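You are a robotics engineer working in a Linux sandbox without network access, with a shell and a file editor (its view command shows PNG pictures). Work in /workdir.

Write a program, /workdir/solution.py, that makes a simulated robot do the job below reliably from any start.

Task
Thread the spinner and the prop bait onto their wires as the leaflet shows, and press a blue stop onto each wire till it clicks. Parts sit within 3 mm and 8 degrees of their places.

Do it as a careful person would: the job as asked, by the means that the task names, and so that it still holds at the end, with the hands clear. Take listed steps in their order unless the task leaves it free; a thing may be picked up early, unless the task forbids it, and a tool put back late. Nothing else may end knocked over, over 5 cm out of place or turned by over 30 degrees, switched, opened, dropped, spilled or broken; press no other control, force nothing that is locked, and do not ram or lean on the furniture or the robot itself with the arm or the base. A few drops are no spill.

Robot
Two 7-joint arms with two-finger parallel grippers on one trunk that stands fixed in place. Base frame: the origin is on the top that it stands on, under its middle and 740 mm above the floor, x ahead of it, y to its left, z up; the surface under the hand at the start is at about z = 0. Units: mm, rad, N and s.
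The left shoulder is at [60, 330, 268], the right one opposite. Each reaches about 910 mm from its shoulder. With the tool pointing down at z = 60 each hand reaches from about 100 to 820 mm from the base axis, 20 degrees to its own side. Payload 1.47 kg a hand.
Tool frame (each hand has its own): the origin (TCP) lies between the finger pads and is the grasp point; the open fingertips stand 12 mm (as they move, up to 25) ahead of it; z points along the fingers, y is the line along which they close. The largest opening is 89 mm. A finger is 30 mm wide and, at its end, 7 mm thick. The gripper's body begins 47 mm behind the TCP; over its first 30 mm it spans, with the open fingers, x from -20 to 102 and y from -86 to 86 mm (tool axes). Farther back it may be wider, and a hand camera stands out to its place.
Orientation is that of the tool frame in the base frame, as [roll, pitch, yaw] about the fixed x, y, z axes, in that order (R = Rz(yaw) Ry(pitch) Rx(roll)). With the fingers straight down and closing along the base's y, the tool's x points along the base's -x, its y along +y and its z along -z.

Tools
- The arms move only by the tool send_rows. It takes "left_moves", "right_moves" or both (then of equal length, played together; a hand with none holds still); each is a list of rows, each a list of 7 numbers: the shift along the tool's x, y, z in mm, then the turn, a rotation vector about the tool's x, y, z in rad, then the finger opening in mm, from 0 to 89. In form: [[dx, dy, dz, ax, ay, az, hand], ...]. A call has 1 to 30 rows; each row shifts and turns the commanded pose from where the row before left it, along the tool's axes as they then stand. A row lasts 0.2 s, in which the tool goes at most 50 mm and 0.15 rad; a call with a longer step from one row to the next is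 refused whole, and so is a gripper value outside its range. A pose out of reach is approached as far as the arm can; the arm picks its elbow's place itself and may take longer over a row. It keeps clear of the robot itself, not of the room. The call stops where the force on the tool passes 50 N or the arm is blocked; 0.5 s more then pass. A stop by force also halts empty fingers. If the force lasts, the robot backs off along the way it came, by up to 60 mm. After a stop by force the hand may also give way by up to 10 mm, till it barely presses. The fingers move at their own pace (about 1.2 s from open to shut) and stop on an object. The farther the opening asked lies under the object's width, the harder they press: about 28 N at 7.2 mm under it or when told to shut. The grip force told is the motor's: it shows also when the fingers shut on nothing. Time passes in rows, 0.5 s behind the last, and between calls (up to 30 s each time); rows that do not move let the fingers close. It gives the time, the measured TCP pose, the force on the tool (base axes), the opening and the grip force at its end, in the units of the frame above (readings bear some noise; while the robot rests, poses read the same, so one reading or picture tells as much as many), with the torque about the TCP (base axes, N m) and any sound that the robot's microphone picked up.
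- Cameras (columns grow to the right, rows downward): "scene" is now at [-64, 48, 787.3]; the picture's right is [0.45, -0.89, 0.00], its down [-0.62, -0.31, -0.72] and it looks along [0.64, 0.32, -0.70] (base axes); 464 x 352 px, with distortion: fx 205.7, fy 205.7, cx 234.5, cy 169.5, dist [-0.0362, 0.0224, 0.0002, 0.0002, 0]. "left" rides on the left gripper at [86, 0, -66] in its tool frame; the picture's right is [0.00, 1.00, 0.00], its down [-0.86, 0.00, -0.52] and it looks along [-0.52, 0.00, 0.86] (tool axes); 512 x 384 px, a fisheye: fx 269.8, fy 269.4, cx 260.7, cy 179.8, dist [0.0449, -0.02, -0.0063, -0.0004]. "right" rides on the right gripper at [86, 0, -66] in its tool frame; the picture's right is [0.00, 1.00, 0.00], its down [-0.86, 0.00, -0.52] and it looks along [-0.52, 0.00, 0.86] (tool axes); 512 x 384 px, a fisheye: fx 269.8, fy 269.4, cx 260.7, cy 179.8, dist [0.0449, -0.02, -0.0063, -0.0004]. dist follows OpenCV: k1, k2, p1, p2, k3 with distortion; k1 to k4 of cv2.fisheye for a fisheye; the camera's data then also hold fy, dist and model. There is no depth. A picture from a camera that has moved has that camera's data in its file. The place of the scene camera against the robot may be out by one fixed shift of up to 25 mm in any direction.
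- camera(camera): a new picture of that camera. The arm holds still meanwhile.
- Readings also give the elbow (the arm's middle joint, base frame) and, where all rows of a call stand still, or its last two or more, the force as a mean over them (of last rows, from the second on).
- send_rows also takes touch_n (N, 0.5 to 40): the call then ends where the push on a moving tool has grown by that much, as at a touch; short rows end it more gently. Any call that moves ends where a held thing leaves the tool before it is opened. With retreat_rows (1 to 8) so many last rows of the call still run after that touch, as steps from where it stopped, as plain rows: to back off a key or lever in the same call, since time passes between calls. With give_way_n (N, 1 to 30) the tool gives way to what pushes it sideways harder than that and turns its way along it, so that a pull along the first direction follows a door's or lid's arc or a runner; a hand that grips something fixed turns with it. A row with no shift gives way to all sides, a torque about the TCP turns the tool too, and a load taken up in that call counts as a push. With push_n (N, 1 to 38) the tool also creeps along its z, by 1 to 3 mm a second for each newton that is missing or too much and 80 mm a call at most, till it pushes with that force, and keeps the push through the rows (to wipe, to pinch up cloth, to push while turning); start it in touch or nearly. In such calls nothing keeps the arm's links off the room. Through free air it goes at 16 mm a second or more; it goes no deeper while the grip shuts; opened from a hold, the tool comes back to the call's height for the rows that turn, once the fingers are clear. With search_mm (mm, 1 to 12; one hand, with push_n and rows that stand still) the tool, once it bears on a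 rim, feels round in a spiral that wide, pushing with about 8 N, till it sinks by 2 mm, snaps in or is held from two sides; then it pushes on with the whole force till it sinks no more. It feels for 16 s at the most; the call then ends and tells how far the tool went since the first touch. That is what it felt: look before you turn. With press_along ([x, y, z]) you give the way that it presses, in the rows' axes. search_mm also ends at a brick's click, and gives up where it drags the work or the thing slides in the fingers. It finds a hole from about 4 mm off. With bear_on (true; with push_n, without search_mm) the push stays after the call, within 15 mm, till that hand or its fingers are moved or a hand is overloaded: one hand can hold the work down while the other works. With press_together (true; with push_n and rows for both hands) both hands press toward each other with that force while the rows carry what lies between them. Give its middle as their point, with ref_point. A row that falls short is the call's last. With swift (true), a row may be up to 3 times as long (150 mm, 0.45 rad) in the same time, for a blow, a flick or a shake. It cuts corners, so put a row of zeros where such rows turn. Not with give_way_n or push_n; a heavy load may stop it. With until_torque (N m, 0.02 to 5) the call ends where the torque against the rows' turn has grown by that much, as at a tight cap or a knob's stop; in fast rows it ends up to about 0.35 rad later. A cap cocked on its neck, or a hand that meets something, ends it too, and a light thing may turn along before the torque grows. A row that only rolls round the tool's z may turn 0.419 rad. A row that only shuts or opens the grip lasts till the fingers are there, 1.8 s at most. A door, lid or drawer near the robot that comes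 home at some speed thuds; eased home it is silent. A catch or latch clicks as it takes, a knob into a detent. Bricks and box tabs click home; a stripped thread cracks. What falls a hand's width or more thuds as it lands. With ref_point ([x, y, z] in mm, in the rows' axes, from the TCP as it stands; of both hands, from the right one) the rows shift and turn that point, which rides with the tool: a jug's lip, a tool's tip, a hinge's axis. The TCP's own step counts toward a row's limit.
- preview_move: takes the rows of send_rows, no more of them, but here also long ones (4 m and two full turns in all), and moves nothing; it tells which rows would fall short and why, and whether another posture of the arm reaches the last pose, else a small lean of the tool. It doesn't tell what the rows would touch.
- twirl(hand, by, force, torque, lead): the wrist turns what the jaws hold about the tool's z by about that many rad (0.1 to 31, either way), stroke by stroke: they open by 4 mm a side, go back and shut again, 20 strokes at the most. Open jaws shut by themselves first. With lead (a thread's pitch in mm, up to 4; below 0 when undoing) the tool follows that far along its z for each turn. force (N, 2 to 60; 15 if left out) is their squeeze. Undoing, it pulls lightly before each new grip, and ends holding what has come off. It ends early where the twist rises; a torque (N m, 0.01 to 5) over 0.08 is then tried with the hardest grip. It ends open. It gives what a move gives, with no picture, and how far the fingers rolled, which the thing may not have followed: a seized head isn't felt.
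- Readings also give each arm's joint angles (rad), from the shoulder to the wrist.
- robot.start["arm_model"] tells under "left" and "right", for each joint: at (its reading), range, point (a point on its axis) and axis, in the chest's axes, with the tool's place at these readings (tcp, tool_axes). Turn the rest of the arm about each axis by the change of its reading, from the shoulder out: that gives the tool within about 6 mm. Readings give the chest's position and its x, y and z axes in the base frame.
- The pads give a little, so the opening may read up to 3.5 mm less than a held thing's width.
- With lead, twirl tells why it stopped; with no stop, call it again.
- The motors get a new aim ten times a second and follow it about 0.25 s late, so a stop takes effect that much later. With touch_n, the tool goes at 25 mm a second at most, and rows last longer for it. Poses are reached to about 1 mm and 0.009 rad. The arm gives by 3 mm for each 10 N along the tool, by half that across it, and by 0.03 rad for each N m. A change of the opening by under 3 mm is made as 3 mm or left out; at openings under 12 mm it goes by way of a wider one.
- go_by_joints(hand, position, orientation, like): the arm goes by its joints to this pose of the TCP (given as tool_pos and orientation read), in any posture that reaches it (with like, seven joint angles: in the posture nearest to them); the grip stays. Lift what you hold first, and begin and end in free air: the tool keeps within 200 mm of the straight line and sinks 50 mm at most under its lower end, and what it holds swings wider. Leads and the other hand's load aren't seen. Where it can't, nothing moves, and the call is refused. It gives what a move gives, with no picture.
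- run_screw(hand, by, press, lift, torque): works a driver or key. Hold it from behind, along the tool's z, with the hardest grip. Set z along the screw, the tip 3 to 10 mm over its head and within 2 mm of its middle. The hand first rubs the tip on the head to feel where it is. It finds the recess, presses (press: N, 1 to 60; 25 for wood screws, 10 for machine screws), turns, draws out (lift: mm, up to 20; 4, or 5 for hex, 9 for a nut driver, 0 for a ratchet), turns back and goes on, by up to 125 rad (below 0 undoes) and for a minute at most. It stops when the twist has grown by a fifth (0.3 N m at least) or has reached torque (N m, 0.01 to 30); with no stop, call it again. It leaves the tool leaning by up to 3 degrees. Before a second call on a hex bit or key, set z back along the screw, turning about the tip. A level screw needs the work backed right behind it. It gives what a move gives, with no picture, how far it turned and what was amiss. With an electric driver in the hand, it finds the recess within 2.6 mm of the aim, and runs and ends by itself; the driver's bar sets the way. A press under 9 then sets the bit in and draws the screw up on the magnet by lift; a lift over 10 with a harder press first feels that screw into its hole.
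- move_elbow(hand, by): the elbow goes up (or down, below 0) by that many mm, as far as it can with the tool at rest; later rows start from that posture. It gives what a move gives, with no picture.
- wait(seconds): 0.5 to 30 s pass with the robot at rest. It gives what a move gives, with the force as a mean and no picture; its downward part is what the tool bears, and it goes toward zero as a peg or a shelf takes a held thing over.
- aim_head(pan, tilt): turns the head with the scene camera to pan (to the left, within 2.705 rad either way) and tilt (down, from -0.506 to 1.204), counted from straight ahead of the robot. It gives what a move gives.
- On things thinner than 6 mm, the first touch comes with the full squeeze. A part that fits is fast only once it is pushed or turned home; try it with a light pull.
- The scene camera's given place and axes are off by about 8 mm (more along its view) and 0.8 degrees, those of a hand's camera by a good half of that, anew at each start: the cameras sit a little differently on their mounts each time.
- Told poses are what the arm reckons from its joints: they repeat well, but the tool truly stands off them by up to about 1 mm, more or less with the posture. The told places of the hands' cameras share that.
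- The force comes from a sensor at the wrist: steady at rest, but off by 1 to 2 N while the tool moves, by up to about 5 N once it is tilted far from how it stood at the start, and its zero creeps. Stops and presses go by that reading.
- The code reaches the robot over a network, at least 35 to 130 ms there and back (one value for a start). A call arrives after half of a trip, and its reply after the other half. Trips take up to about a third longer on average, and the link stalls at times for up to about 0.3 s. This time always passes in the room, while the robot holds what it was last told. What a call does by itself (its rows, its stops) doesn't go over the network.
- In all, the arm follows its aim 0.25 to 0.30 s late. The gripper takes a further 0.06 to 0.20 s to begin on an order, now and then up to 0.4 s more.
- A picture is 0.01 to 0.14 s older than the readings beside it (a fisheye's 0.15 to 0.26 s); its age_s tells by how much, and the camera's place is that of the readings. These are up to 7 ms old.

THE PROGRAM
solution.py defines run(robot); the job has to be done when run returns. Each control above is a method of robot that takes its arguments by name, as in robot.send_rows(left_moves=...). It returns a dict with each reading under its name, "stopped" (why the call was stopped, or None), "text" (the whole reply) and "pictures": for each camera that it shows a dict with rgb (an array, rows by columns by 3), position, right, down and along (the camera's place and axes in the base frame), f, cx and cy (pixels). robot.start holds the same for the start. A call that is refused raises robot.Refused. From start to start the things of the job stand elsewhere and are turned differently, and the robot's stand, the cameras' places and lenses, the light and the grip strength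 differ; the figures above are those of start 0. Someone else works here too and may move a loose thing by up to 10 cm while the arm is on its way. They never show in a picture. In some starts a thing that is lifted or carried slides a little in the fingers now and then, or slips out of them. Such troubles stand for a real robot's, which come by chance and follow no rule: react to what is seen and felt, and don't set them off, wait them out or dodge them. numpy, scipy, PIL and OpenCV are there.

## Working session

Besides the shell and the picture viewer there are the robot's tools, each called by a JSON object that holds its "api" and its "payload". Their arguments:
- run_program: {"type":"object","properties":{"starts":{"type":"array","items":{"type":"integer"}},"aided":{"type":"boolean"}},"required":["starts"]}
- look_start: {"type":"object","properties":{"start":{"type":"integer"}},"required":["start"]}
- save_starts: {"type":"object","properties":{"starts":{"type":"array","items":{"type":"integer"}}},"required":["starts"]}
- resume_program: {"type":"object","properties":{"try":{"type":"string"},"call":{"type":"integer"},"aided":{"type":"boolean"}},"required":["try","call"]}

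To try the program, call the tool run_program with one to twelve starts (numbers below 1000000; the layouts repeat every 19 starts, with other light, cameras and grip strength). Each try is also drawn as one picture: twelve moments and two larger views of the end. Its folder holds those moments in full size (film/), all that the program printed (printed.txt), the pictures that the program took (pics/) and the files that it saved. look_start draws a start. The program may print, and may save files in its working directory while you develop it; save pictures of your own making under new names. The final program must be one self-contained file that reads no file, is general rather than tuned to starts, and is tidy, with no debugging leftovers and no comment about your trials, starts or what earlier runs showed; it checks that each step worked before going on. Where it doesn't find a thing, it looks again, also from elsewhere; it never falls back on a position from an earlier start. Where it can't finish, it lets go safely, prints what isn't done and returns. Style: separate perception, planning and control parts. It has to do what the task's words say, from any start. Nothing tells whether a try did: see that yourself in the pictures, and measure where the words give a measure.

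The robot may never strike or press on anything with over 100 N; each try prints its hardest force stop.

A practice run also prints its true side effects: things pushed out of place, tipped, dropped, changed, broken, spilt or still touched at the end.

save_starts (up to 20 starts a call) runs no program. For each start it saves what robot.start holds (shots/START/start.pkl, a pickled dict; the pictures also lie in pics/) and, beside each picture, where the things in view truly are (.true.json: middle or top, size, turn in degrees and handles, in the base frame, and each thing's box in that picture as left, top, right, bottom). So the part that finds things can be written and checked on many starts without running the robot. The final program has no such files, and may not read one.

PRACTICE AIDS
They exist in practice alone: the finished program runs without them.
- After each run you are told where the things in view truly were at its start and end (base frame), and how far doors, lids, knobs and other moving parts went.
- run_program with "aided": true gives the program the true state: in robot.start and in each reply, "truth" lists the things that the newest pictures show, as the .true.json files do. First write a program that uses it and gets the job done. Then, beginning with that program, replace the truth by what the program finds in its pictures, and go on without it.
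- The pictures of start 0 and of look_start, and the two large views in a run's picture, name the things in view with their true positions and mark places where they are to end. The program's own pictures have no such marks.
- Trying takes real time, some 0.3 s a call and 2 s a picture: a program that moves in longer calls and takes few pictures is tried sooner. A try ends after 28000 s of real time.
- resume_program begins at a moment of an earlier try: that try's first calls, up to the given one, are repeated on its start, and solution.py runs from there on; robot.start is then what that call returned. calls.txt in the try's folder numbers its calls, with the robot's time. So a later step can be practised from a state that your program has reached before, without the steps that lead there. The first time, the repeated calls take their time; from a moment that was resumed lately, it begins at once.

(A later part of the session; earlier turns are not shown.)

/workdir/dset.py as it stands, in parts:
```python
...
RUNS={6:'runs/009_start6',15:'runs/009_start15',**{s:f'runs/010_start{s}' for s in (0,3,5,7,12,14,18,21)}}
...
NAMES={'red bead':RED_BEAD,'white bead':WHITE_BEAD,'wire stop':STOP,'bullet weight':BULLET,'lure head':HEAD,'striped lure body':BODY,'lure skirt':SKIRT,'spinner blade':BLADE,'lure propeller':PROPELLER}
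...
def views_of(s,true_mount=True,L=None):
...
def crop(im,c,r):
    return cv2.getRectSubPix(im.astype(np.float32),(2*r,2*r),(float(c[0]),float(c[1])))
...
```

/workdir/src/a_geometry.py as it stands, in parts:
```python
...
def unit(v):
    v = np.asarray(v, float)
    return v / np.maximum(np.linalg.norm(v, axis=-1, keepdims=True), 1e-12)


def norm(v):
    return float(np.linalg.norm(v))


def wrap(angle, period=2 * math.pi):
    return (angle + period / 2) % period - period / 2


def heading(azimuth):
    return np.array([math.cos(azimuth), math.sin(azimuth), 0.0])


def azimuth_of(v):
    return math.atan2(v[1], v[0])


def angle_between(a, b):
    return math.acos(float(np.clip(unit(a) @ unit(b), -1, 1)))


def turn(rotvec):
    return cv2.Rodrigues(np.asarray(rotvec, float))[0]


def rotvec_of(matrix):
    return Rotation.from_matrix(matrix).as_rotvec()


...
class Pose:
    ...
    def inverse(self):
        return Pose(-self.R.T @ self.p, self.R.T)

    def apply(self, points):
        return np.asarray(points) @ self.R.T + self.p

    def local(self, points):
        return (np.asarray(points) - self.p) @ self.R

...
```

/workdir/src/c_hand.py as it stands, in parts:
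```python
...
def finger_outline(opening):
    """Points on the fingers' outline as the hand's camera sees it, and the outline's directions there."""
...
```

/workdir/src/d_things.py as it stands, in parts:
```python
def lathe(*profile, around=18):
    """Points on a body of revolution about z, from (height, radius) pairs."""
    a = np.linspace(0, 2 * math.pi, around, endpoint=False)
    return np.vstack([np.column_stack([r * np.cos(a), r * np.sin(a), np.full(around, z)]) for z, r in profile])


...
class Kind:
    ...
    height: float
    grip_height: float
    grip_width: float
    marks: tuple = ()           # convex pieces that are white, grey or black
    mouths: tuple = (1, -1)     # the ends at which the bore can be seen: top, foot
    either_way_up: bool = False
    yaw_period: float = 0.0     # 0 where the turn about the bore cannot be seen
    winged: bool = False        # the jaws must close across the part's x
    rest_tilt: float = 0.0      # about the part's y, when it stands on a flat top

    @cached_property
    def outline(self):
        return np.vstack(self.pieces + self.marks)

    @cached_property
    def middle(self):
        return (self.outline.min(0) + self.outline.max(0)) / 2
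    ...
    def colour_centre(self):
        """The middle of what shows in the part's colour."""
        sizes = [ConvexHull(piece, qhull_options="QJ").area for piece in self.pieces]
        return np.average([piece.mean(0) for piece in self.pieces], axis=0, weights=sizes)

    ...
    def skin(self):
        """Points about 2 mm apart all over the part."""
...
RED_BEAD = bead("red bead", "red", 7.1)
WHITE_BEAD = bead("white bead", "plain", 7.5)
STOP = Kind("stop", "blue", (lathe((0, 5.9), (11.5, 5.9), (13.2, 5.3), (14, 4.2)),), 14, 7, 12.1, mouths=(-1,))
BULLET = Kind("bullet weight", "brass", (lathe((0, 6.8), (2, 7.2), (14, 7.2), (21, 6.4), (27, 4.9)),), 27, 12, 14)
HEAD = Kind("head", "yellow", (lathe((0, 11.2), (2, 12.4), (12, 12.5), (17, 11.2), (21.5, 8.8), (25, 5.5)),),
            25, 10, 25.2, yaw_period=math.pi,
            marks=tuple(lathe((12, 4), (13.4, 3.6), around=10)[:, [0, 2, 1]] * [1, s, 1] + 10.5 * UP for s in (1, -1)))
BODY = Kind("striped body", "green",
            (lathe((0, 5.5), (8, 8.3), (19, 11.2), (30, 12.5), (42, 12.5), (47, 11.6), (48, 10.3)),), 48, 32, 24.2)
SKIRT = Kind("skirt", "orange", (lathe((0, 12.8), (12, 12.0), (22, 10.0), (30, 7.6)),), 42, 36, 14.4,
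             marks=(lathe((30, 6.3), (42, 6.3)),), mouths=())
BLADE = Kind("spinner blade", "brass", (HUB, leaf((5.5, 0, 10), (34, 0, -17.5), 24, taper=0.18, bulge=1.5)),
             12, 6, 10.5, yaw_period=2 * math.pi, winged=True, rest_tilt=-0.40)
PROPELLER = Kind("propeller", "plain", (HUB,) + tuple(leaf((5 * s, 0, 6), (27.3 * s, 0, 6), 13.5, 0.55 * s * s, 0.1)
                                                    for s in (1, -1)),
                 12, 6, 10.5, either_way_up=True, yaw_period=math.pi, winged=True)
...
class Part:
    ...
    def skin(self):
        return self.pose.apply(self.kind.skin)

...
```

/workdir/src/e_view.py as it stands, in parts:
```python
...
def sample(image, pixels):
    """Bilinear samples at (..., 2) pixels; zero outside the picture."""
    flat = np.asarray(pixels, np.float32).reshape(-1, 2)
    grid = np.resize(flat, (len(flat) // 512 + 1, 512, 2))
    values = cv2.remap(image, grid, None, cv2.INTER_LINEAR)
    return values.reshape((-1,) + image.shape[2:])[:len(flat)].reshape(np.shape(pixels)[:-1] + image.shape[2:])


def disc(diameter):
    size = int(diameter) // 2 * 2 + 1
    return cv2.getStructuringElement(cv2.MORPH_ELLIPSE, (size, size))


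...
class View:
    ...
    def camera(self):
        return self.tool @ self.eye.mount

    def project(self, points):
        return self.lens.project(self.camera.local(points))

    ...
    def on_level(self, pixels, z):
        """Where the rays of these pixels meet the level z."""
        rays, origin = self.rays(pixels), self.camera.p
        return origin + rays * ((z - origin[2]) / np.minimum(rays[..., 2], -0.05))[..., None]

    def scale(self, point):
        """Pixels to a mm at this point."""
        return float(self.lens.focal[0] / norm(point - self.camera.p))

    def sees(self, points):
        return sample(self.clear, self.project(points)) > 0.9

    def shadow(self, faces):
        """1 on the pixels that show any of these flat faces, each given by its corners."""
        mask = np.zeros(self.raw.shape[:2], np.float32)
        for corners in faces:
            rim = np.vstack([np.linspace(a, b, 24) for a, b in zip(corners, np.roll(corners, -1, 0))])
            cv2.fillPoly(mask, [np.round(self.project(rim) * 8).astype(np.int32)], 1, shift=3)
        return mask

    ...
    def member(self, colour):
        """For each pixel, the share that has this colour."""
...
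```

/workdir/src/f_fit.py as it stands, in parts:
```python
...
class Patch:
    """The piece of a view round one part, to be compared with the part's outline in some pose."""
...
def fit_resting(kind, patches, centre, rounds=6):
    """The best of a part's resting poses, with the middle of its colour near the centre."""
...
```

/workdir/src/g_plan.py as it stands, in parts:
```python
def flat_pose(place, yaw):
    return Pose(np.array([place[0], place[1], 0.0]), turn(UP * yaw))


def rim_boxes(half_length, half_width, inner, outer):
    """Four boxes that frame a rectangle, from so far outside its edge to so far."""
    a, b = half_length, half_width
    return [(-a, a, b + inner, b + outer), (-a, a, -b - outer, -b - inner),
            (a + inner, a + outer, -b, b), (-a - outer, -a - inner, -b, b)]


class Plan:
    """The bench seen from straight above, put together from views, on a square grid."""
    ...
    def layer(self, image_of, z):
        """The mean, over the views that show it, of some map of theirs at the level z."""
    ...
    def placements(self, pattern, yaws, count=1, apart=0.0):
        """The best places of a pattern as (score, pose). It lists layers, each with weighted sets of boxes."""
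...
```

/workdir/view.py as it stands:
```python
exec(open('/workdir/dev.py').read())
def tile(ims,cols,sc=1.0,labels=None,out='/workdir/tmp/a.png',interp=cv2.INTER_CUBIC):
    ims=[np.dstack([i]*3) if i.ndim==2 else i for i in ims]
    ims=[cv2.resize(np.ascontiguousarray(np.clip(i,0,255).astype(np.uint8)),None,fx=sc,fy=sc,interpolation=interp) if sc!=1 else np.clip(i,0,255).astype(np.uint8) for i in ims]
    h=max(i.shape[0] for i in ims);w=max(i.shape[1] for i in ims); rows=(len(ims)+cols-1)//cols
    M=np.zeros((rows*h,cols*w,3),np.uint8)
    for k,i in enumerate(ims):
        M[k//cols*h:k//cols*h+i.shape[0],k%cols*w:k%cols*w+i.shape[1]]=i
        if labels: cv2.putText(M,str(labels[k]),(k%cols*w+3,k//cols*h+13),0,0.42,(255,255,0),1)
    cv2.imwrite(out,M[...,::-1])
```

View /workdir/tmp/a.png

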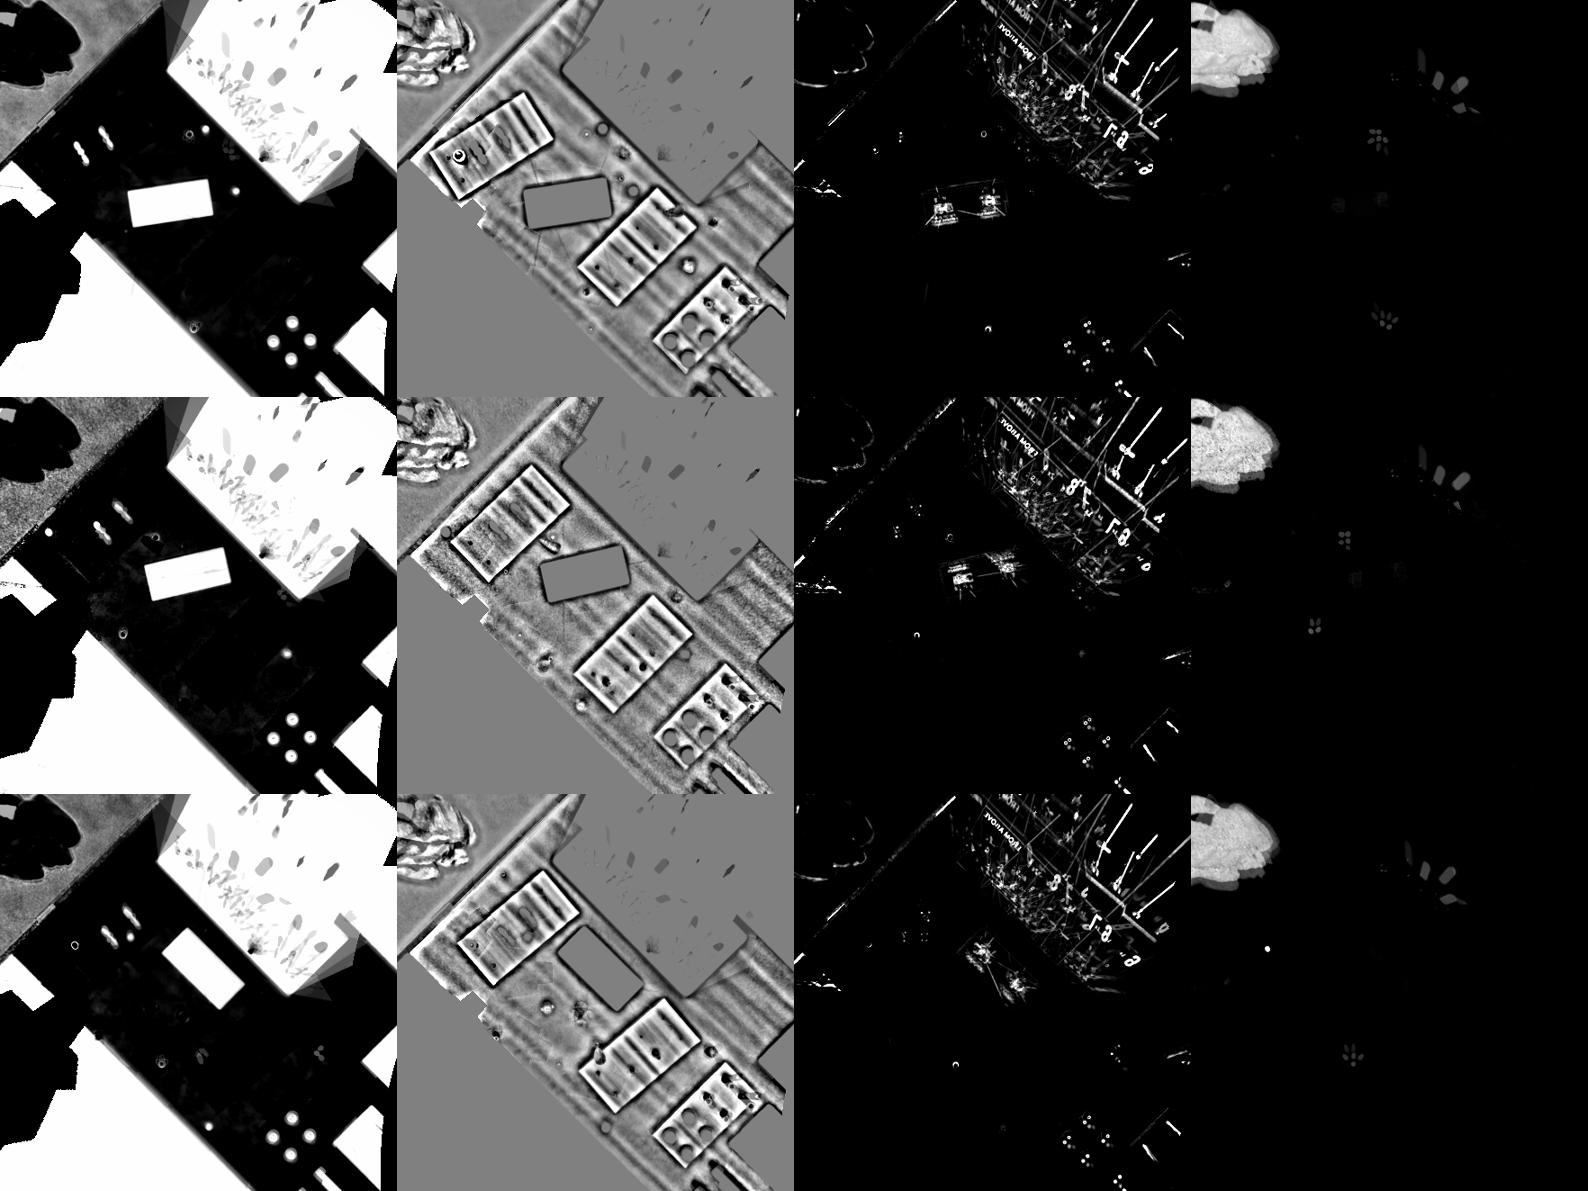

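```bash
cd /workdir && cat > src/d_zfixtures.py <<'EOF'


def grid_points(xs, ys, zs):
    return np.stack(np.meshgrid(xs, ys, zs), -1).reshape(-1, 3).astype(float)


def slab_points(half_length, half_width, top, cell=2.5):
    return grid_points(np.linspace(-half_length, half_length, int(2 * half_length / cell) + 1),
                       np.linspace(-half_width, half_width, int(2 * half_width / cell) + 1), [top])


@dataclass(frozen=True)
class Wire:
    name: str
    offset: float       # along the holder
    tip: float


SPINNER, PROP_BAIT = WIRES = Wire("spinner", -50, 162), Wire("prop bait", 50, 176)
STEPS = ((PROPELLER, PROP_BAIT), (SKIRT, SPINNER), (WHITE_BEAD, PROP_BAIT), (BULLET, SPINNER), (BODY, PROP_BAIT),
         (RED_BEAD, SPINNER), (RED_BEAD, PROP_BAIT), (BLADE, SPINNER), (HEAD, PROP_BAIT), (WHITE_BEAD, SPINNER),
         (PROPELLER, PROP_BAIT), (STOP, SPINNER), (STOP, PROP_BAIT))
STOP_DEPTH = 7.0        # how far a stop reaches down over its wire's tip


@dataclass(frozen=True)
class Holder:
    """The wires' plate. Its x runs from the spinner's wire to the prop bait's; the labels lie toward -y."""
    pose: Pose
    HALF = (90.0, 40.0)
    TOP = 14.0
    SEAT = 40.0

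    def on_wire(self, wire, z):
        return self.pose.apply([wire.offset, 0.0, 0.0]) + np.multiply.outer(z, UP)

    def covers(self, place, margin=0.0):
        return bool((np.abs(self.pose.local(place)[:2]) < np.add(self.HALF, margin)).all())

    @property
    def faces(self):
        corners = np.array([(1, 1, 0), (-1, 1, 0), (-1, -1, 0), (1, -1, 0)]) * [self.HALF[0] + 1.5, self.HALF[1] + 1.5, 0]
        return [self.pose.apply(corners + z * UP) for z in (0, self.TOP / 2, self.TOP)]

    def wire_points(self, wire):
        return self.on_wire(wire, np.arange(self.SEAT - 10, wire.tip + 1, 2.0))

    @property
    def points(self):
        clamps = [slab_points(13, 10, z) + [wire.offset, 0, 0] for wire in WIRES for z in (22, 30)]
        return self.pose.apply(np.vstack([slab_points(*self.HALF, self.TOP)] + clamps))


@dataclass(frozen=True)
class Board:
    """A parts board with its pins, x along its length."""
    pose: Pose
    pins: tuple
    pin_top: float
    HALF = (125.0, 62.5)
    TOP = 12.0
    PATTERNS = ((((-95, 30), (-95, -30), (-33, 12), (30.5, 30), (30.5, -30), (94, 30), (94, -30)), 42.0),
                (((-95, 30), (-95, -30), (93, 30), (93, -30), (-29, 0), (32, 0)), 28.0))

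    def covers(self, place, margin=0.0):
        return bool((np.abs(self.pose.local(place)[:2]) < np.add(self.HALF, margin)).all())

    def pin_places(self, z):
        return self.pose.apply(np.array([(x, y, z) for x, y in self.pins], float))

    @property
    def points(self):
        pins = [self.pin_places(z) for z in np.arange(self.TOP, self.pin_top + 1, 2.0)]
        stubs = [self.pin_places(17) + 3.5 * heading(a) for a in np.arange(6)]
        return np.vstack([self.pose.apply(slab_points(*self.HALF, self.TOP))] + pins + stubs)


@dataclass(frozen=True)
class Leaflet:
    """The standing leaflet. The origin is the middle of its front edge, and y leads in under it."""
    pose: Pose
    HALF_WIDTH = 210.0
    RIDGE = (141.0, 265.0)

    @property
    def faces(self):
        w, (depth, height) = self.HALF_WIDTH + 4, self.RIDGE
        slopes = [[(-w, y, 0), (w, y, 0), (w, depth, height), (-w, depth, height)] for y in (-3, 195)]
        return [self.pose.apply(np.array(corners, float)) for corners in slopes + [
            [(-w, -3, 0), (w, -3, 0), (w, 195, 0), (-w, 195, 0)]]]

    def covers(self, place, margin=0.0):
        x, y, _ = self.pose.local(place)
        return abs(x) < self.HALF_WIDTH + margin and -margin < y < 195 + margin

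    @property
    def points(self):
        x, share, _ = grid_points(np.arange(-self.HALF_WIDTH, self.HALF_WIDTH + 1, 4), np.linspace(0, 1, 76), [0]).T
        return self.pose.apply(np.column_stack([x, share * self.RIDGE[0], share * self.RIDGE[1]]))


@dataclass
class Scene:
    """All that is known to be on the bench."""
    holder: Holder
    boards: list
    leaflet: Leaflet
    clutter: np.ndarray                             # points on things that have no part in the job
    loose: list = field(default_factory=list)       # parts that wait to be threaded
    stacks: dict = field(default_factory=lambda: {wire: [] for wire in WIRES})      # parts in the holder's frame

    def ground(self, place):
        return max([0.0] + [top.TOP for top in self.boards + [self.holder] if top.covers(place)])

    def stack_top(self, wire):
        return Holder.SEAT + sum(part.kind.height for part in self.stacks[wire])

    def threaded(self, wire):
        return [replace(part, pose=self.holder.pose @ part.pose) for part in self.stacks[wire]]

    def obstacles(self, but=None, free_wire=None):
        """Points on everything but one part and one wire."""
        things = [self.holder] + self.boards + ([self.leaflet] if self.leaflet else [])
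        points = [thing.points for thing in things] + [self.clutter]
        points += [self.holder.wire_points(wire) for wire in WIRES if wire is not free_wire]
        parts = self.loose + self.threaded(SPINNER) + self.threaded(PROP_BAIT)
        return np.vstack(points + [part.skin for part in parts if part is not but])
EOF
cat > src/h_find.py <<'EOF'


def trace(image, view, points, directions, reach, ridge=False):
    """Looks across lines for a rising edge, or for a thin line. Gives the pixels found, the normals, the contrast."""
    pixels = view.project(points)
    tangents = unit(view.project(points + 0.1 * directions) - pixels)
    normals = np.stack([-tangents[:, 1], tangents[:, 0]], 1)
    across = np.arange(-reach - 3.5, reach + 3.6, 0.25)
    lines = pixels[:, None] + across[:, None] * normals[:, None]
    profiles = np.mean([sample(image, lines + along * tangents[:, None]) for along in (-1, 0, 1)], 0)
    if ridge:
        left, middle, right = profiles[:, :-24], profiles[:, 12:-12], profiles[:, 24:]
        response = np.linalg.norm(middle - (left + right) / 2, axis=-1) - 0.5 * np.linalg.norm(left - right, axis=-1)
    else:
        response = 4 * ndimage.gaussian_filter1d(profiles, 2, axis=1, order=1)[:, 12:-12]
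    rows, peak = np.arange(len(points)), response.argmax(1)
    inner = np.clip(peak, 1, response.shape[1] - 2)
    a, b, c = (response[rows, inner + k] for k in (-1, 0, 1))
    offset = across[12:-12][inner] + 0.25 * np.clip((a - c) / (2 * (a - 2 * b + c) - 1e-9), -1, 1)
    return pixels + normals * offset[:, None], normals, np.where(peak == inner, b, 0)


@dataclass
class Trace:
    """Model points, in the holder's frame or the tool's, with where one view shows their lines to be."""
    view: View
    points: np.ndarray
    pixels: np.ndarray
    normals: np.ndarray
    doubt: float
    on_hand: bool = False

    def misfit(self, holder_pose, mount):
        seat = mount.inverse() if self.on_hand else (self.view.tool @ mount).inverse() @ holder_pose
        return ((self.view.lens.project(seat.apply(self.points)) - self.pixels) * self.normals).sum(1) / self.doubt


def trace_fingers(view, reach):
    points, directions = finger_outline(view.opening)
    pixels, normals, contrast = trace(view.grey, view, view.tool.apply(points), directions @ view.tool.R.T, reach)
    good = contrast > 6
    return Trace(view, points[good], pixels[good], normals[good], 0.35, on_hand=True)


def trace_plate(view, holder, reach):
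    """The plate's outline against the wood: its top edge on the far sides, its lower edge on the near ones."""
    eye = holder.pose.local(view.camera.p)
    points, directions = [], []
    for axis, side in itertools.product((0, 1), (1, -1)):
        out = np.eye(3)[axis] * side
        along = np.cross(UP, out)
        z = 0.0 if eye @ out > holder.HALF[axis] else holder.TOP
        spread = np.arange(6 - holder.HALF[1 - axis], holder.HALF[1 - axis] - 5, 6.0)
        points.append(out * holder.HALF[axis] + z * UP + np.outer(spread, along))
        directions.append(np.tile(along, (len(spread), 1)))
    points, directions = np.vstack(points), np.vstack(directions)
    world = holder.pose.apply(points)
    pixels, normals, contrast = trace(view.warmth, view, world, directions @ holder.pose.R.T, reach)
    good = (contrast > 3) & (sample(view.clear, pixels + 4 * normals) * sample(view.clear, pixels - 4 * normals) > 0.9)
    good &= sample(view.member("plain"), pixels - 3 * normals) > 0.6
    return Trace(view, points[good], pixels[good], normals[good], 0.9)


def trace_wire(view, holder, wire, bare_from, reach):
    world = holder.on_wire(wire, np.arange(wire.tip - 2, bare_from + 6, -3.0))
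    if len(world):
        steps = np.linalg.norm(view.project(world + UP) - view.project(world), axis=1)
        world = world[view.sees(world) & (steps > 0.22)]
    if not len(world):
        return Trace(view, np.zeros((0, 3)), np.zeros((0, 2)), np.zeros((0, 2)), 1.0)
    pixels, normals, contrast = trace(view.rgb, view, world, np.tile(UP, (len(world), 1)), reach, ridge=True)
    good = (contrast > 9) & (sample(view.clear, pixels + 4 * normals) * sample(view.clear, pixels - 4 * normals) > 0.9)
    return Trace(view, holder.pose.local(world[good]), pixels[good], normals[good], 0.45)


def adjust(traces, holder, mount, mount_doubt):
    """Fits the holder's place, and the camera's seat within its doubt, to the traces."""
    def poses(x):
        return (holder.pose @ flat_pose(x[:2], x[2] / 100), mount @ Pose(x[3:6], turn(x[6:] / 1000)))

    def residuals(x):
        return np.concatenate([line.misfit(*poses(x)) for line in traces] + [x / np.append([9, 9, 9], mount_doubt)])

    fit = least_squares(residuals, np.zeros(9), loss="cauchy", f_scale=1.5, max_nfev=25)
    holder_pose, mount = poses(fit.x)
    return Holder(holder_pose), mount, int((np.abs(fit.fun[:-9]) < 1.5).sum())


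def seat_camera(eye, finger_views):
    """Finds where the camera sits from the fingers that it sees."""
    nowhere = Holder(flat_pose((0, 0), 0))
    start = eye.mount

    def edginess(shift):
        eye.mount = start @ Pose(np.array(shift, float), np.eye(3))
        return sum(np.minimum(trace(view.grey, view, view.tool.apply(finger_outline(view.opening)[0]),
                                    finger_outline(view.opening)[1] @ view.tool.R.T, 2.5)[2], 15).sum()
                   for view in finger_views)

    shift = max(itertools.product(range(-10, 11, 2), range(-10, 11, 2), range(-18, 19, 6)), key=edginess)
    eye.mount = start @ Pose(np.array(shift, float), np.eye(3))
    for reach in (5, 3, 2):
        _, eye.mount, _ = adjust([trace_fingers(view, reach) for view in finger_views], nowhere, eye.mount,
                                 [8, 8, 12, 9, 9, 9])


def measure_holder(scene, views, finger_views=()):
    """Fits the holder to its edges and wires, and with views of the fingers the camera's seat as well.

    Gives the holder and the number of points that bear it out."""
    holder, eye, support = scene.holder, views[0].eye, 0
    for reach in (6, 3, 2):
        traces = [trace_plate(view, holder, reach) for view in views]
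        if reach < 6:
            traces += [trace_wire(view, holder, wire, scene.stack_top(wire), reach + 0.5)
                       for view in views for wire in WIRES]
        traces += [trace_fingers(view, 2) for view in finger_views]
        holder, mount, support = adjust(traces, holder, eye.mount, [6, 6, 6, 12, 12, 12] if finger_views else [1e-3] * 6)
        if finger_views:
            eye.mount = mount
    return holder, support


def find_holder(plan, yaws):
    """The plate is a grey oblong in the wood, with two dark clamps. Which end is which is left open."""
    plain = plan.layer(lambda view: view.member("plain"), Holder.TOP)
    x, y = Holder.HALF
    terms = [(1.0, rim_boxes(x - 8, y - 8, 0, 8)), (0.5, [(-x, x, -y, y)]), (-1.0, rim_boxes(x, y, 2, 10))]
    score, pose = plan.placements([(plain, terms)], yaws)[0]
    return Holder(pose) if score > 0.95 else None


def orient_holder(holder, views):
    """Turns the holder so that the labels lie toward its -y, and the wire that stands higher toward its x."""
    def evidence(pose):
        labels = pose.apply(np.vstack([grid_points(np.arange(x - 20, x + 20), np.arange(-32, -25), [Holder.TOP])
                                       for x in (-50, 50)]))
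        stub = Holder(pose).on_wire(PROP_BAIT, np.arange(SPINNER.tip + 3, PROP_BAIT.tip - 1, 2.0))
        ink = [sample(view.ink, view.project(labels)).mean() for view in views if view.sees(labels).mean() > 0.9]
        line = [np.minimum(trace(view.rgb, view, stub, np.tile(UP, (len(stub), 1)), 1.5, True)[2], 20).mean()
                for view in views if view.sees(stub).all()]
        return np.median(ink or [0]) / 0.3, np.median(line or [0]) / 40

    turned = holder.pose @ flat_pose((0, 0), math.pi)
    return Holder(max((holder.pose, turned), key=lambda pose: sum(evidence(pose))))


def find_boards(plan):
    """Boards are lighter than the bench and cast a shadow on it; their pins show as dark dots."""
    def relief(view):
        fine = np.clip(view.light - cv2.GaussianBlur(view.light, (0, 0), 6), -0.08, 0.08)
        return fine * (1 - cv2.dilate(view.member("plain"), disc(5)))

    x, y = Board.HALF
    terms = [(sign / 2, rim_boxes(x, y, *band)[pair]) for sign, band in ((1, (-6, 0)), (-1, (0, 6)))
             for pair in (slice(0, 2), slice(2, 4))]
    found = plan.placements([(plan.layer(relief, Board.TOP), terms)], np.arange(0, math.pi, 0.025), 2, (230, 115))
    boards = []
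    for score, pose in found:
        if score > 0.05:
            choices = [Board(pose @ flat_pose((0, 0), yaw), *pattern) for yaw in (0, math.pi) for pattern in Board.PATTERNS]
            boards.append(max(choices, key=lambda board: pin_evidence(board, plan.views)))
    return boards


def pin_evidence(board, views):
    total = 0.0
    for place in board.pin_places(Board.TOP + 4):
        dots = [sample(cv2.dilate(view.ink, disc(7)), view.project(place)) for view in views if view.sees(place)]
        total += min(0.3, np.median(dots or [0.1])) - 0.1
    return total


def find_leaflet(plan):
    """The leaflet's front edge parts the wood from paper with print on it."""
    plain = plan.layer(lambda view: view.member("plain"), 0)
    ink = plan.layer(lambda view: view.ink * view.member("plain"), 0)
    w = Leaflet.HALF_WIDTH
    paper = [(1.0, [(-w, w, 0, 12)]), (-1.0, [(-w, w, -12, 0)]), (-0.3, [(-w - 20, -w, 0, 10), (w, w + 20, 0, 10)])]
    pattern = [(plain, paper), (np.minimum(cv2.blur(ink, (15, 15)), 0.05), [(12.0, [(-w, w, 30, 110)])])]
    score, pose = plan.placements(pattern, np.arange(0, 2 * math.pi, 0.03))[0]
    return Leaflet(pose) if score > 1.0 else None


def find_cloth(plan):
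    """Points over any broad heap of blue cloth."""
    heap = cv2.morphologyEx((plan.layer(lambda view: view.member("blue"), 40) > 0.35).astype(np.uint8),
                            cv2.MORPH_OPEN, disc(40 / plan.cell))
    places = plan.places[::2, ::2][heap[::2, ::2] > 0]
    return np.vstack([np.column_stack([places, np.full(len(places), z)]) for z in (45, 90)])


def hidden_for(kind, view, scene):
    """Where a view cannot tell a part from what lies behind it."""
    if kind.colour != "plain":
        return None
    return view.shadow(scene.holder.faces + (scene.leaflet.faces if scene.leaflet else []))


def spots_of(kind, views, scene):
    """Places where several views agree on a blob of the part's colour and size."""
    maps = [cv2.GaussianBlur(view.member(kind.colour), (0, 0), 1.5) for view in views]
    section = ConvexHull(kind.skin[:, :2]).volume
    spots = []
    for view in views:
        mask = view.member(kind.colour) * view.clear
        if scene.leaflet:
            mask = mask * (1 - view.shadow(scene.leaflet.faces))
        if kind.colour == "plain":
            mask = mask * (1 - view.shadow(scene.holder.faces))
        mask = cv2.morphologyEx((mask > 0.5).astype(np.uint8), cv2.MORPH_OPEN, disc(3))
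        _, _, stats, centres = cv2.connectedComponentsWithStats(cv2.morphologyEx(mask, cv2.MORPH_CLOSE, disc(3)))
        for area, pixel in zip(stats[1:, cv2.CC_STAT_AREA], centres[1:]):
            foot = view.on_level(pixel, 0)
            heights = np.arange(3, 48, 2.0)
            places = np.array([view.on_level(pixel, z) for z in heights])
            size = area / view.scale(foot) ** 2
            if not 0.2 * section < size < 5 * section or unit(view.camera.p - foot)[2] < 0.5:
                continue
            seen = np.array([other.sees(places) for other in views])
            shares = np.array([sample(share, other.project(places)) for other, share in zip(views, maps)])
            support = (shares * seen).sum(0) / (seen.sum(0) + 0.3)
            best = np.argmax(support - 0.002 * np.abs(heights - scene.ground(foot) - kind.colour_centre[2]))
            if support[best] > 0.3:
                spots.append((support[best] * min(3, seen[:, best].sum()), places[best]))
    kept = []
    for _, place in sorted(spots, key=lambda spot: -spot[0]):
        on_stack = any(norm((place - scene.holder.on_wire(wire, 0))[:2]) < 16 for wire in WIRES)
        if not on_stack and all(norm((place - other)[:2]) > 0.5 * kind.radius + 6 for other in kept):
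            kept.append(place)
    return kept


def patches_of(kind, views, middle, scene, most=4):
    """Patches from the views that show this place best."""
    ring = middle + kind.radius * 0.7 * np.array([heading(a) for a in np.arange(0, 6, 0.8)] + [UP * 0])
    shown = [(view.sees(ring).mean(), view) for view in views]
    shown = sorted((pair for pair in shown if pair[0] > 0.5), key=lambda pair: -pair[0] * pair[1].scale(middle))
    patches = [Patch(view, kind, middle, hidden_for(kind, view, scene)) for _, view in shown[:most]]
    return [patch for patch in patches if len(patch.pixels) > 20]


def belief(part, scene):
    """How well a fit bears out that this is the part, and that it rests on the bench or on what the job uses."""
    above = part.skin[:, 2].min() - scene.ground(part.middle)
    leeway = 12.0 if part.kind.winged else 4.0
    return part.match / part.kind.usual_match - 0.03 * max(0.0, abs(above) - leeway)


def find_parts(kinds, views, scene):
    """The likeliest parts of these kinds, as many of each as it is listed, and the other things that were met."""
    fits = []
    for kind in set(kinds):
        for place in spots_of(kind, views, scene):
            patches = patches_of(kind, views, place, scene)
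            if patches:
                fits.append(fit_resting(kind, patches, place, rounds=3))
    wanted, parts, others = list(kinds), [], []
    for fit in sorted(fits, key=lambda fit: -belief(fit, scene)):
        if any(cKDTree(part.skin).query(fit.middle)[0] < 5 or norm(part.middle - fit.middle) < 11 for part in parts):
            continue
        if fit.kind in wanted and belief(fit, scene) > 0.68:
            wanted.remove(fit.kind)
            parts.append(fit)
        elif fit.match > 0.45:
            others.append(fit)
    return parts, others
EOF
python - <<'EOF'
s=open('/workdir/src/d_things.py').read()
s=s.replace('''    rest_tilt: float = 0.0 ''','''    usual_match: float = 0.86   # how well its outline can be expected to fit
    rest_tilt: float = 0.0 ''')
s=s.replace("marks=(lathe((30, 6.3), (42, 6.3)),), mouths=())","marks=(lathe((30, 6.3), (42, 6.3)),), mouths=(), usual_match=0.7)")
open('/workdir/src/d_things.py','w').write(s)
EOF
cat > tmp/s1.py <<'EOF'
exec(open('/workdir/dset.py').read())
for s in [int(a) for a in sys.argv[1:]] or RUNS:
    A=views_of(s); eye=A[0].eye; true=eye.mount; eye.mount=CAMERA_MOUNT; th=things(A[:11])
    F=[v for v in A if v.tag[0]=='cal']; V=[v for v in A if v.tag[0]=='survey']; W=[v for v in A if v.tag[0]=='wire']
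    t0=time.time(); seat_camera(eye,F); err=lambda:np.array([*(m:=true.inverse()@eye.mount).p,*rotvec_of(m.R)*1000]).round(1); e1=err(); t1=time.time()
    P=Plan(V,(630,370),440,2.0); h=find_holder(P,np.arange(0,math.pi,0.04)); sc=Scene(h,[],None,np.zeros((0,3)))
    sc.holder,n=measure_holder(sc,V); sc.holder=orient_holder(sc.holder,V); sc.holder,n=measure_holder(sc,V,F); t2=time.time()
    th0=[t for t in th if t['name']=='wire holder'][0]
    herr=lambda h:np.array([*(h.pose.p-th0['centre'])[:2],math.degrees(wrap(azimuth_of(h.pose.R[:,0])-math.radians(th0['yaw'])))]).round(1)
    print(s,'mount',e1,err(),'holder',herr(sc.holder),n,'wire views',[(herr(r[0]),r[1]) for r in (measure_holder(sc,W[:2]),measure_holder(sc,W[3:5]))])
    sc.boards=find_boards(P); t3=time.time(); P3=Plan(V,(630,370),440,3.0); sc.leaflet=find_leaflet(P3); cl=find_cloth(P3); t4=time.time()
    for b in sc.boards:
        t=min([t for t in th if t['name']=='lure parts board'],key=lambda t:norm(b.pose.p-t['centre'])); print('   board',(b.pose.p-t['centre'])[:2],round(math.degrees(wrap(azimuth_of(b.pose.R[:,0])-math.radians(t['yaw']+90))),1),b.pin_top,t['size'][2],end='')
    t=[t for t in th if t['name']=='leaflet'][0]; print('   leaflet',sc.leaflet and (sc.leaflet.pose.local(t['centre']),round(math.degrees(azimuth_of(sc.leaflet.pose.R[:,0]))-t['yaw'])),len(cl))
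    parts,others=find_parts([k for k,w in STEPS],V,sc); t5=time.time(); out=[]
    for p in parts:
        c=[t for t in th if NAMES.get(t['name']) is p.kind]; t=min(c,key=lambda t:norm(p.middle-t['centre'])) if c else None
        if t is None: out.append(('no truth',p.kind.name,p.middle)); continue
        e=p.middle-t['centre']; tilt=math.degrees(angle_between(p.axis,UP))
        if norm(e)>3.5 or belief(p,sc)<0.9 or (abs(tilt-t['tilt'])>12 and t['tilt']<170): out.append((p.kind.name,e.round(1),round(tilt),t['tilt'],round(belief(p,sc),2)))
    print('   ',len(parts),out,'others',[(o.kind.name,round(belief(o,sc),2)) for o in others if belief(o,sc)>0.6],np.diff([t0,t1,t2,t3,t4,t5]).round(1))
EOF
python tmp/s1.py
```

```text
6 mount [-0.1 -0.5  0.2 -5.  -0.8  1.3] [-0.2  0.2 -0.2  2.4 -0.7  0.2] holder [ 0.2 -0.4 -0.4] 711 wire views [(array([ 0.7, -0.9, -0.2]), 217), (array([ 0.8, -0.6, -0.1]), 155)]
   board [1. 0.] -0.9 28.0 28.0   board [ 0. -2.] -0.4 42.0 42.0   leaflet (array([-82., 233., 133.]), 135) 1422
    13 [('propeller', array([-0.3,  0.6,  0.4]), 3, 0, 0.9), ('propeller', array([ 0.5, -0.5, -0.2]), 2, 0, 0.89), ('stop', array([ 0.1, -0.2,  2.6]), 2, 0, 0.88), ('stop', array([-0.1, -0.7,  1. ]), 1, 0, 0.85)] others [('bullet weight', 0.88), ('bullet weight', np.float64(0.87)), ('spinner blade', 0.8), ('spinner blade', 0.76), ('spinner blade', 0.64), ('spinner blade', 0.64)] [ 1.5  1.   1.2  1.7 18.6]
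15 mount [ 0.  -0.5  0.3 -4.5  1.7 -0.1] [ 0.5 -0.   0.   0.  -2.9 -1.5] holder [-0.8  1.8  0.6] 696 wire views [(array([-0.1,  1.6,  1.9]), 168), (array([-0.3,  1.3,  0.6]), 260)]
   board [0. 1.] 0.3 28.0 28.0   board [0. 2.] -0.4 42.0 42.0   leaflet (array([-82., 233., 133.]), 135) 1452
    13 [('red bead', array([0.2, 1.7, 3.3]), 89, 0, 0.94), ('stop', array([-0.2,  1.4,  3.3]), 1, 0, 0.89), ('stop', array([0.2, 1.4, 2. ]), 1, 0, 0.86), ('propeller', array([0.1, 1.9, 1.1]), 4, 0, 0.86), ('white bead', array([-0.6,  1.7,  1.6]), 1, 0, 0.85), ('red bead', array([-0.9,  1.9,  1.6]), 90, 0, 0.82), ('propeller', array([-2.4, -0.2,  1. ]), 14, 0, 0.8)] others [('bullet weight', np.float64(0.79)), ('spinner blade', 0.78), ('spinner blade', 0.74), ('bullet weight', np.float64(0.67)), ('spinner blade', 0.64)] [ 1.5  1.   1.1  1.6 17.6]
0 mount [ 0.1 -0.3  0.2 -1.9  2.   0.2] [ 0.5 -0.1  0.1  0.  -0.8  1.3] holder [-0.3 -0.1  0.4] 782 wire views [(array([ 0.2, -0.1, -0.3]), 184), (array([ 1.3, -1. ,  0.7]), 221)]
   board [0. 2.] 0.2 28.0 28.0   board [-1.  1.] -0.5 42.0 42.0   leaflet (array([ -2.535,  97.589, 133.   ]), 0) 1394
    13 [('white bead', array([-0.5,  0.8,  1.4]), 91, 0, 0.98), ('head', array([-1. , -0.4, -3.7]), 178, 0, 0.98), ('red bead', array([0.1, 0.6, 0.6]), 92, 0, 0.96), ('stop', array([-0.4,  0.4,  1. ]), 1, 0, 0.9), ('bullet weight', array([ 0.2,  0. , -2.3]), 3, 0, 0.89), ('propeller', array([-2.3, -1.2, -1.4]), 8, 0, 0.82)] others [('bullet weight', np.float64(0.88)), ('spinner blade', 0.76), ('spinner blade', 0.76), ('bullet weight', np.float64(0.7)), ('spinner blade', 0.65)] [ 1.5  0.9  1.1  1.6 12.7]
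3 mount [ 0.  -1.1  0.3 -9.7  1.1 -0.7] [ 0.2  0.2 -0.2  3.2 -0.2 -1.1] holder [0.2 0.2 0.5] 715 wire views [(array([0.4, 0.6, 0.2]), 138), (array([ 0.9, -0.4,  0.5]), 208)]
   board [1. 0.] -0.5 28.0 28.0   board [ 1. -1.] -0.4 42.0 42.0   leaflet (array([-79., 233., 133.]), 135) 1414
    13 [('skirt', array([-0.1, -0.5,  4.9]), 1, 0, np.float64(1.18)), ('propeller', array([-0.5, -1.4, -9.7]), 5, 0, 0.93), ('red bead', array([ 0.4,  0.2, -0.2]), 1, 180, 0.88), ('bullet weight', array([0.8, 0. , 0.8]), 1, 0, 0.86), ('spinner blade', array([ 0.9, -0.8, -1.1]), 17, 18, 0.84), ('stop', array([0.6, 0.5, 0.1]), 0, 0, 0.8)] others [('spinner blade', 0.74), ('bullet weight', np.float64(0.73)), ('propeller', 0.71), ('spinner blade', 0.71), ('bullet weight', np.float64(0.7)), ('spinner blade', 0.67)] [ 1.5  1.1  1.2  1.8 12.7]
5 mount [ -0.5  -1.4   1.2 -13.3   3.    1.2] [-0.2 -0.2  0.6 -3.3  0.2  1.5] holder [-0.8  0.1 -0. ] 740 wire views [(array([ 0.7, -0.8,  0.3]), 216), (array([ 0.7, -0.4,  1.7]), 150)]
   board [0. 0.] -0.4 28.0 28.0   board [-1. -1.] -0.6 42.0 42.0   leaflet (array([ -2.535,  97.589, 133.   ]), 0) 1394
    13 [('stop', array([-0.9,  1.3,  2. ]), 0, 0, 0.9), ('propeller', array([-2.9, -1.7, -1.5]), 7, 0, 0.87), ('stop', array([-1.1,  0.1,  0.4]), 1, 0, 0.86)] others [('bullet weight', np.float64(0.87)), ('spinner blade', 0.78), ('spinner blade', 0.75), ('bullet weight', np.float64(0.73)), ('spinner blade', 0.65), ('spinner blade', 0.62)] [ 1.6  1.   1.1  1.6 12.6]
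7 mount [-0.2 -0.4  0.1 -6.9  3.7 -0.1] [ 0.3  0.3 -0.2 -0.8  0.8  2.6] holder [-0.7  0.7 -0.3] 800 wire views [(array([ 0.6,  0.8, -1.6]), 140), (array([-0.3,  0.1, -0.3]), 266)]
   board [0. 2.] 0.1 28.0 28.0   board [0. 1.] 0.1 42.0 42.0   leaflet (array([ -2.535,  97.589, 133.   ]), 0) 1412
    13 [('red bead', array([-0.5,  3.1, -1.6]), 0, 0, 1.02), ('propeller', array([ -0.5,  -1.5, -10.5]), 3, 0, 0.94), ('white bead', array([0.2, 1. , 1.2]), 1, 0, 0.89), ('propeller', array([-0.2,  0.9, -1.9]), 4, 0, 0.88), ('stop', array([-0.6,  2.6,  0.2]), 1, 0, 0.86), ('stop', array([-0.3,  0.8,  1.9]), 1, 0, 0.84)] others [('bullet weight', np.float64(0.83)), ('white bead', np.float64(0.8)), ('spinner blade', np.float64(0.79)), ('spinner blade', np.float64(0.76)), ('propeller', 0.68), ('bullet weight', np.float64(0.67)), ('spinner blade', 0.67), ('bullet weight', 0.61)] [ 1.5  1.   1.   1.6 12. ]
12 mount [  0.1  -0.9   0.7 -13.2   3.6  -0.8] [ 0.4  1.1 -0.2  7.1  0.8  0.3] holder [ 1.3 -0.8 -0.5] 637 wire views [(array([ 0.4, -0.5, -0.5]), 178), (array([ 0.7, -0.9, -0.1]), 242)]
   board [ 1. -1.] -0.8 28.0 28.0   board [2. 0.] -0.5 42.0 42.0   leaflet (array([-85., 233., 133.]), 135) 1426
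    13 [('spinner blade', array([ 2.5, -0.5, -4.6]), 22, 23, 0.92), ('red bead', array([ 1.2,  0.4, -3.3]), 1, 0, 0.92), ('white bead', array([2. , 1.5, 2. ]), 92, 93, 0.9), ('stop', array([ 2.6, -0.3,  0.1]), 0, 0, 0.82)] others [('spinner blade', np.float64(0.75)), ('spinner blade', np.float64(0.71)), ('red bead', 0.69), ('spinner blade', 0.63), ('bullet weight', np.float64(0.6))] [ 1.5  1.3  1.1  1.7 14. ]
14 mount [ -0.1  -1.3   0.4 -11.9   1.3  -1.2] [ 0.2  0.2 -0.2  2.8 -1.5 -3.5] holder [ 0.7  0.8 -0.3] 742 wire views [(array([ 0.8,  0.1, -0.6]), 221), (array([ 0.6,  0.1, -0.3]), 217)]
   board [0. 0.] -0.4 42.0 42.0   board [0. 0.] -0.1 28.0 28.0   leaflet (array([-76., 233., 133.]), 135) 1380
    13 [('skirt', array([0.2, 0.9, 4.4]), 1, 0, np.float64(1.14)), ('stop', array([0. , 0.5, 2.6]), 1, 0, 0.89), ('propeller', array([-0.9, -0.4,  0.6]), 6, 0, 0.88), ('white bead', array([-0.3, -0. ,  2.8]), 1, 0, 0.84)] others [('bullet weight', np.float64(0.76)), ('bullet weight', np.float64(0.75)), ('spinner blade', np.float64(0.74)), ('spinner blade', 0.72), ('spinner blade', np.float64(0.7)), ('spinner blade', 0.68)] [ 1.5  1.   1.1  1.6 12. ]
18 mount [-0.2 -0.3  0.1 -2.4  0.3  0.5] [ 0.3  0.2 -0.2  2.8 -3.7 -0.2] holder [ 0.1  1.4 -0.3] 798 wire views [(array([ 0.3,  1.2, -1.5]), 150), (array([ 0.9,  0.3, -0.2]), 255)]
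   board [1. 3.] 0.4 28.0 28.0   board [-1.  2.] -0.1 42.0 42.0   leaflet (array([  0.999,  96.871, 133.   ]), -1) 1408
    13 [('skirt', array([1.3, 2.9, 3.3]), 0, 0, 1.21), ('red bead', array([ 0.3,  0.9, -0.7]), 91, 0, 1.01), ('white bead', array([-0.2,  1.6,  2.9]), 88, 0, 0.97), ('stop', array([0.3, 1.9, 0.5]), 1, 0, 0.84), ('spinner blade', array([278.2, 136.7,  10.2]), 130, 39, 0.82), ('bullet weight', array([ 0.6,  0.6, -3.9]), 2, 0, 0.77)] others [('spinner blade', 0.8), ('spinner blade', np.float64(0.76)), ('bullet weight', 0.73), ('spinner blade', 0.68), ('spinner blade', 0.65), ('bullet weight', np.float64(0.63)), ('bullet weight', 0.62)] [ 1.5  1.   1.1  1.7 13.2]
21 mount [-0.6 -0.2  0.3 -6.   4.  -1. ] [-0.5  0.6  0.   1.3  3.7  0.3] holder [ 0.   0.2 -0. ] 712 wire views [(array([ 0.3,  0.7, -0.4]), 228), (array([1.1, 0.3, 0.3]), 231)]
   board [ 0. -1.] -0.1 42.0 42.0   board [1. 0.] -0.5 28.0 28.0   leaflet (array([-85., 233., 133.]), 135) 1370
    13 [('stop', array([-0.2, -0.1,  1.3]), 0, 0, 0.9)] others [('bullet weight', np.float64(0.92)), ('spinner blade', 0.81), ('spinner blade', 0.79), ('bullet weight', np.float64(0.75)), ('spinner blade', 0.7), ('spinner blade', 0.62)] [1.6 1.1 1.1 1.7 9.7]
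```

```bash
cd /workdir && cat > tmp/s2.py <<'EOF'
exec(open('/workdir/dset.py').read())
ims=[]
for s,idx in ((15,(0,1)),(7,(0,1)),(5,(3,4))):
    A=views_of(s); th=things(A[:11]); W=[v for v in A if v.tag[0]=='wire']; W=[W[i] for i in idx]
    t=[t for t in th if t['name']=='wire holder'][0]; sc=Scene(Holder(flat_pose(t['centre'],math.radians(t['yaw']))),[],None,None)
    h,n=measure_holder(sc,W)
    for v in W:
        S=4; c=v.project(h.on_wire(SPINNER,14)*.5+h.on_wire(PROP_BAIT,14)*.5)*.5+v.project(h.on_wire(WIRES[idx[0]//3],170))*.5; r=95
        im=cv2.resize(crop(v.rgb,c,r),None,fx=S,fy=S,interpolation=cv2.INTER_CUBIC).clip(0,255).astype(np.uint8)
        f=lambda u:tuple(int(x) for x in np.round((u-c+r)*S-.5))
        for tr in [trace_plate(v,h,2)]+[trace_wire(v,h,w,40,2.5) for w in WIRES]:
            if len(tr.points): print(s,len(tr.points),np.median(tr.misfit(h.pose,v.eye.mount)*tr.doubt).round(2),np.std(tr.misfit(h.pose,v.eye.mount)*tr.doubt).round(2),end=' | ')
            for p,q in zip(tr.pixels,v.project(h.pose.apply(tr.points))): cv2.circle(im,f(p),1,(255,0,0),-1); cv2.circle(im,f(q),1,(0,255,255),-1)
        ims.append(im); print()
tile(ims[:4],2,1)
EOF
python tmp/s2.py
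```

```text
15 29 0.55 0.86 | 15 32 0.07 0.34 | 
15 54 0.9 0.78 | 15 35 -0.03 0.19 | 15 43 -0.03 0.44 | 
7 49 0.64 1.12 | 7 30 0.13 0.2 | 7 25 0.0 0.22 | 
7 38 0.36 1.12 | 7 37 -0.14 0.34 | 
5 32 0.06 0.52 | 5 38 0.11 0.87 | 
5 52 0.52 1.08 | 5 21 -0.05 0.18 | 5 35 -0.05 0.23 | 
```

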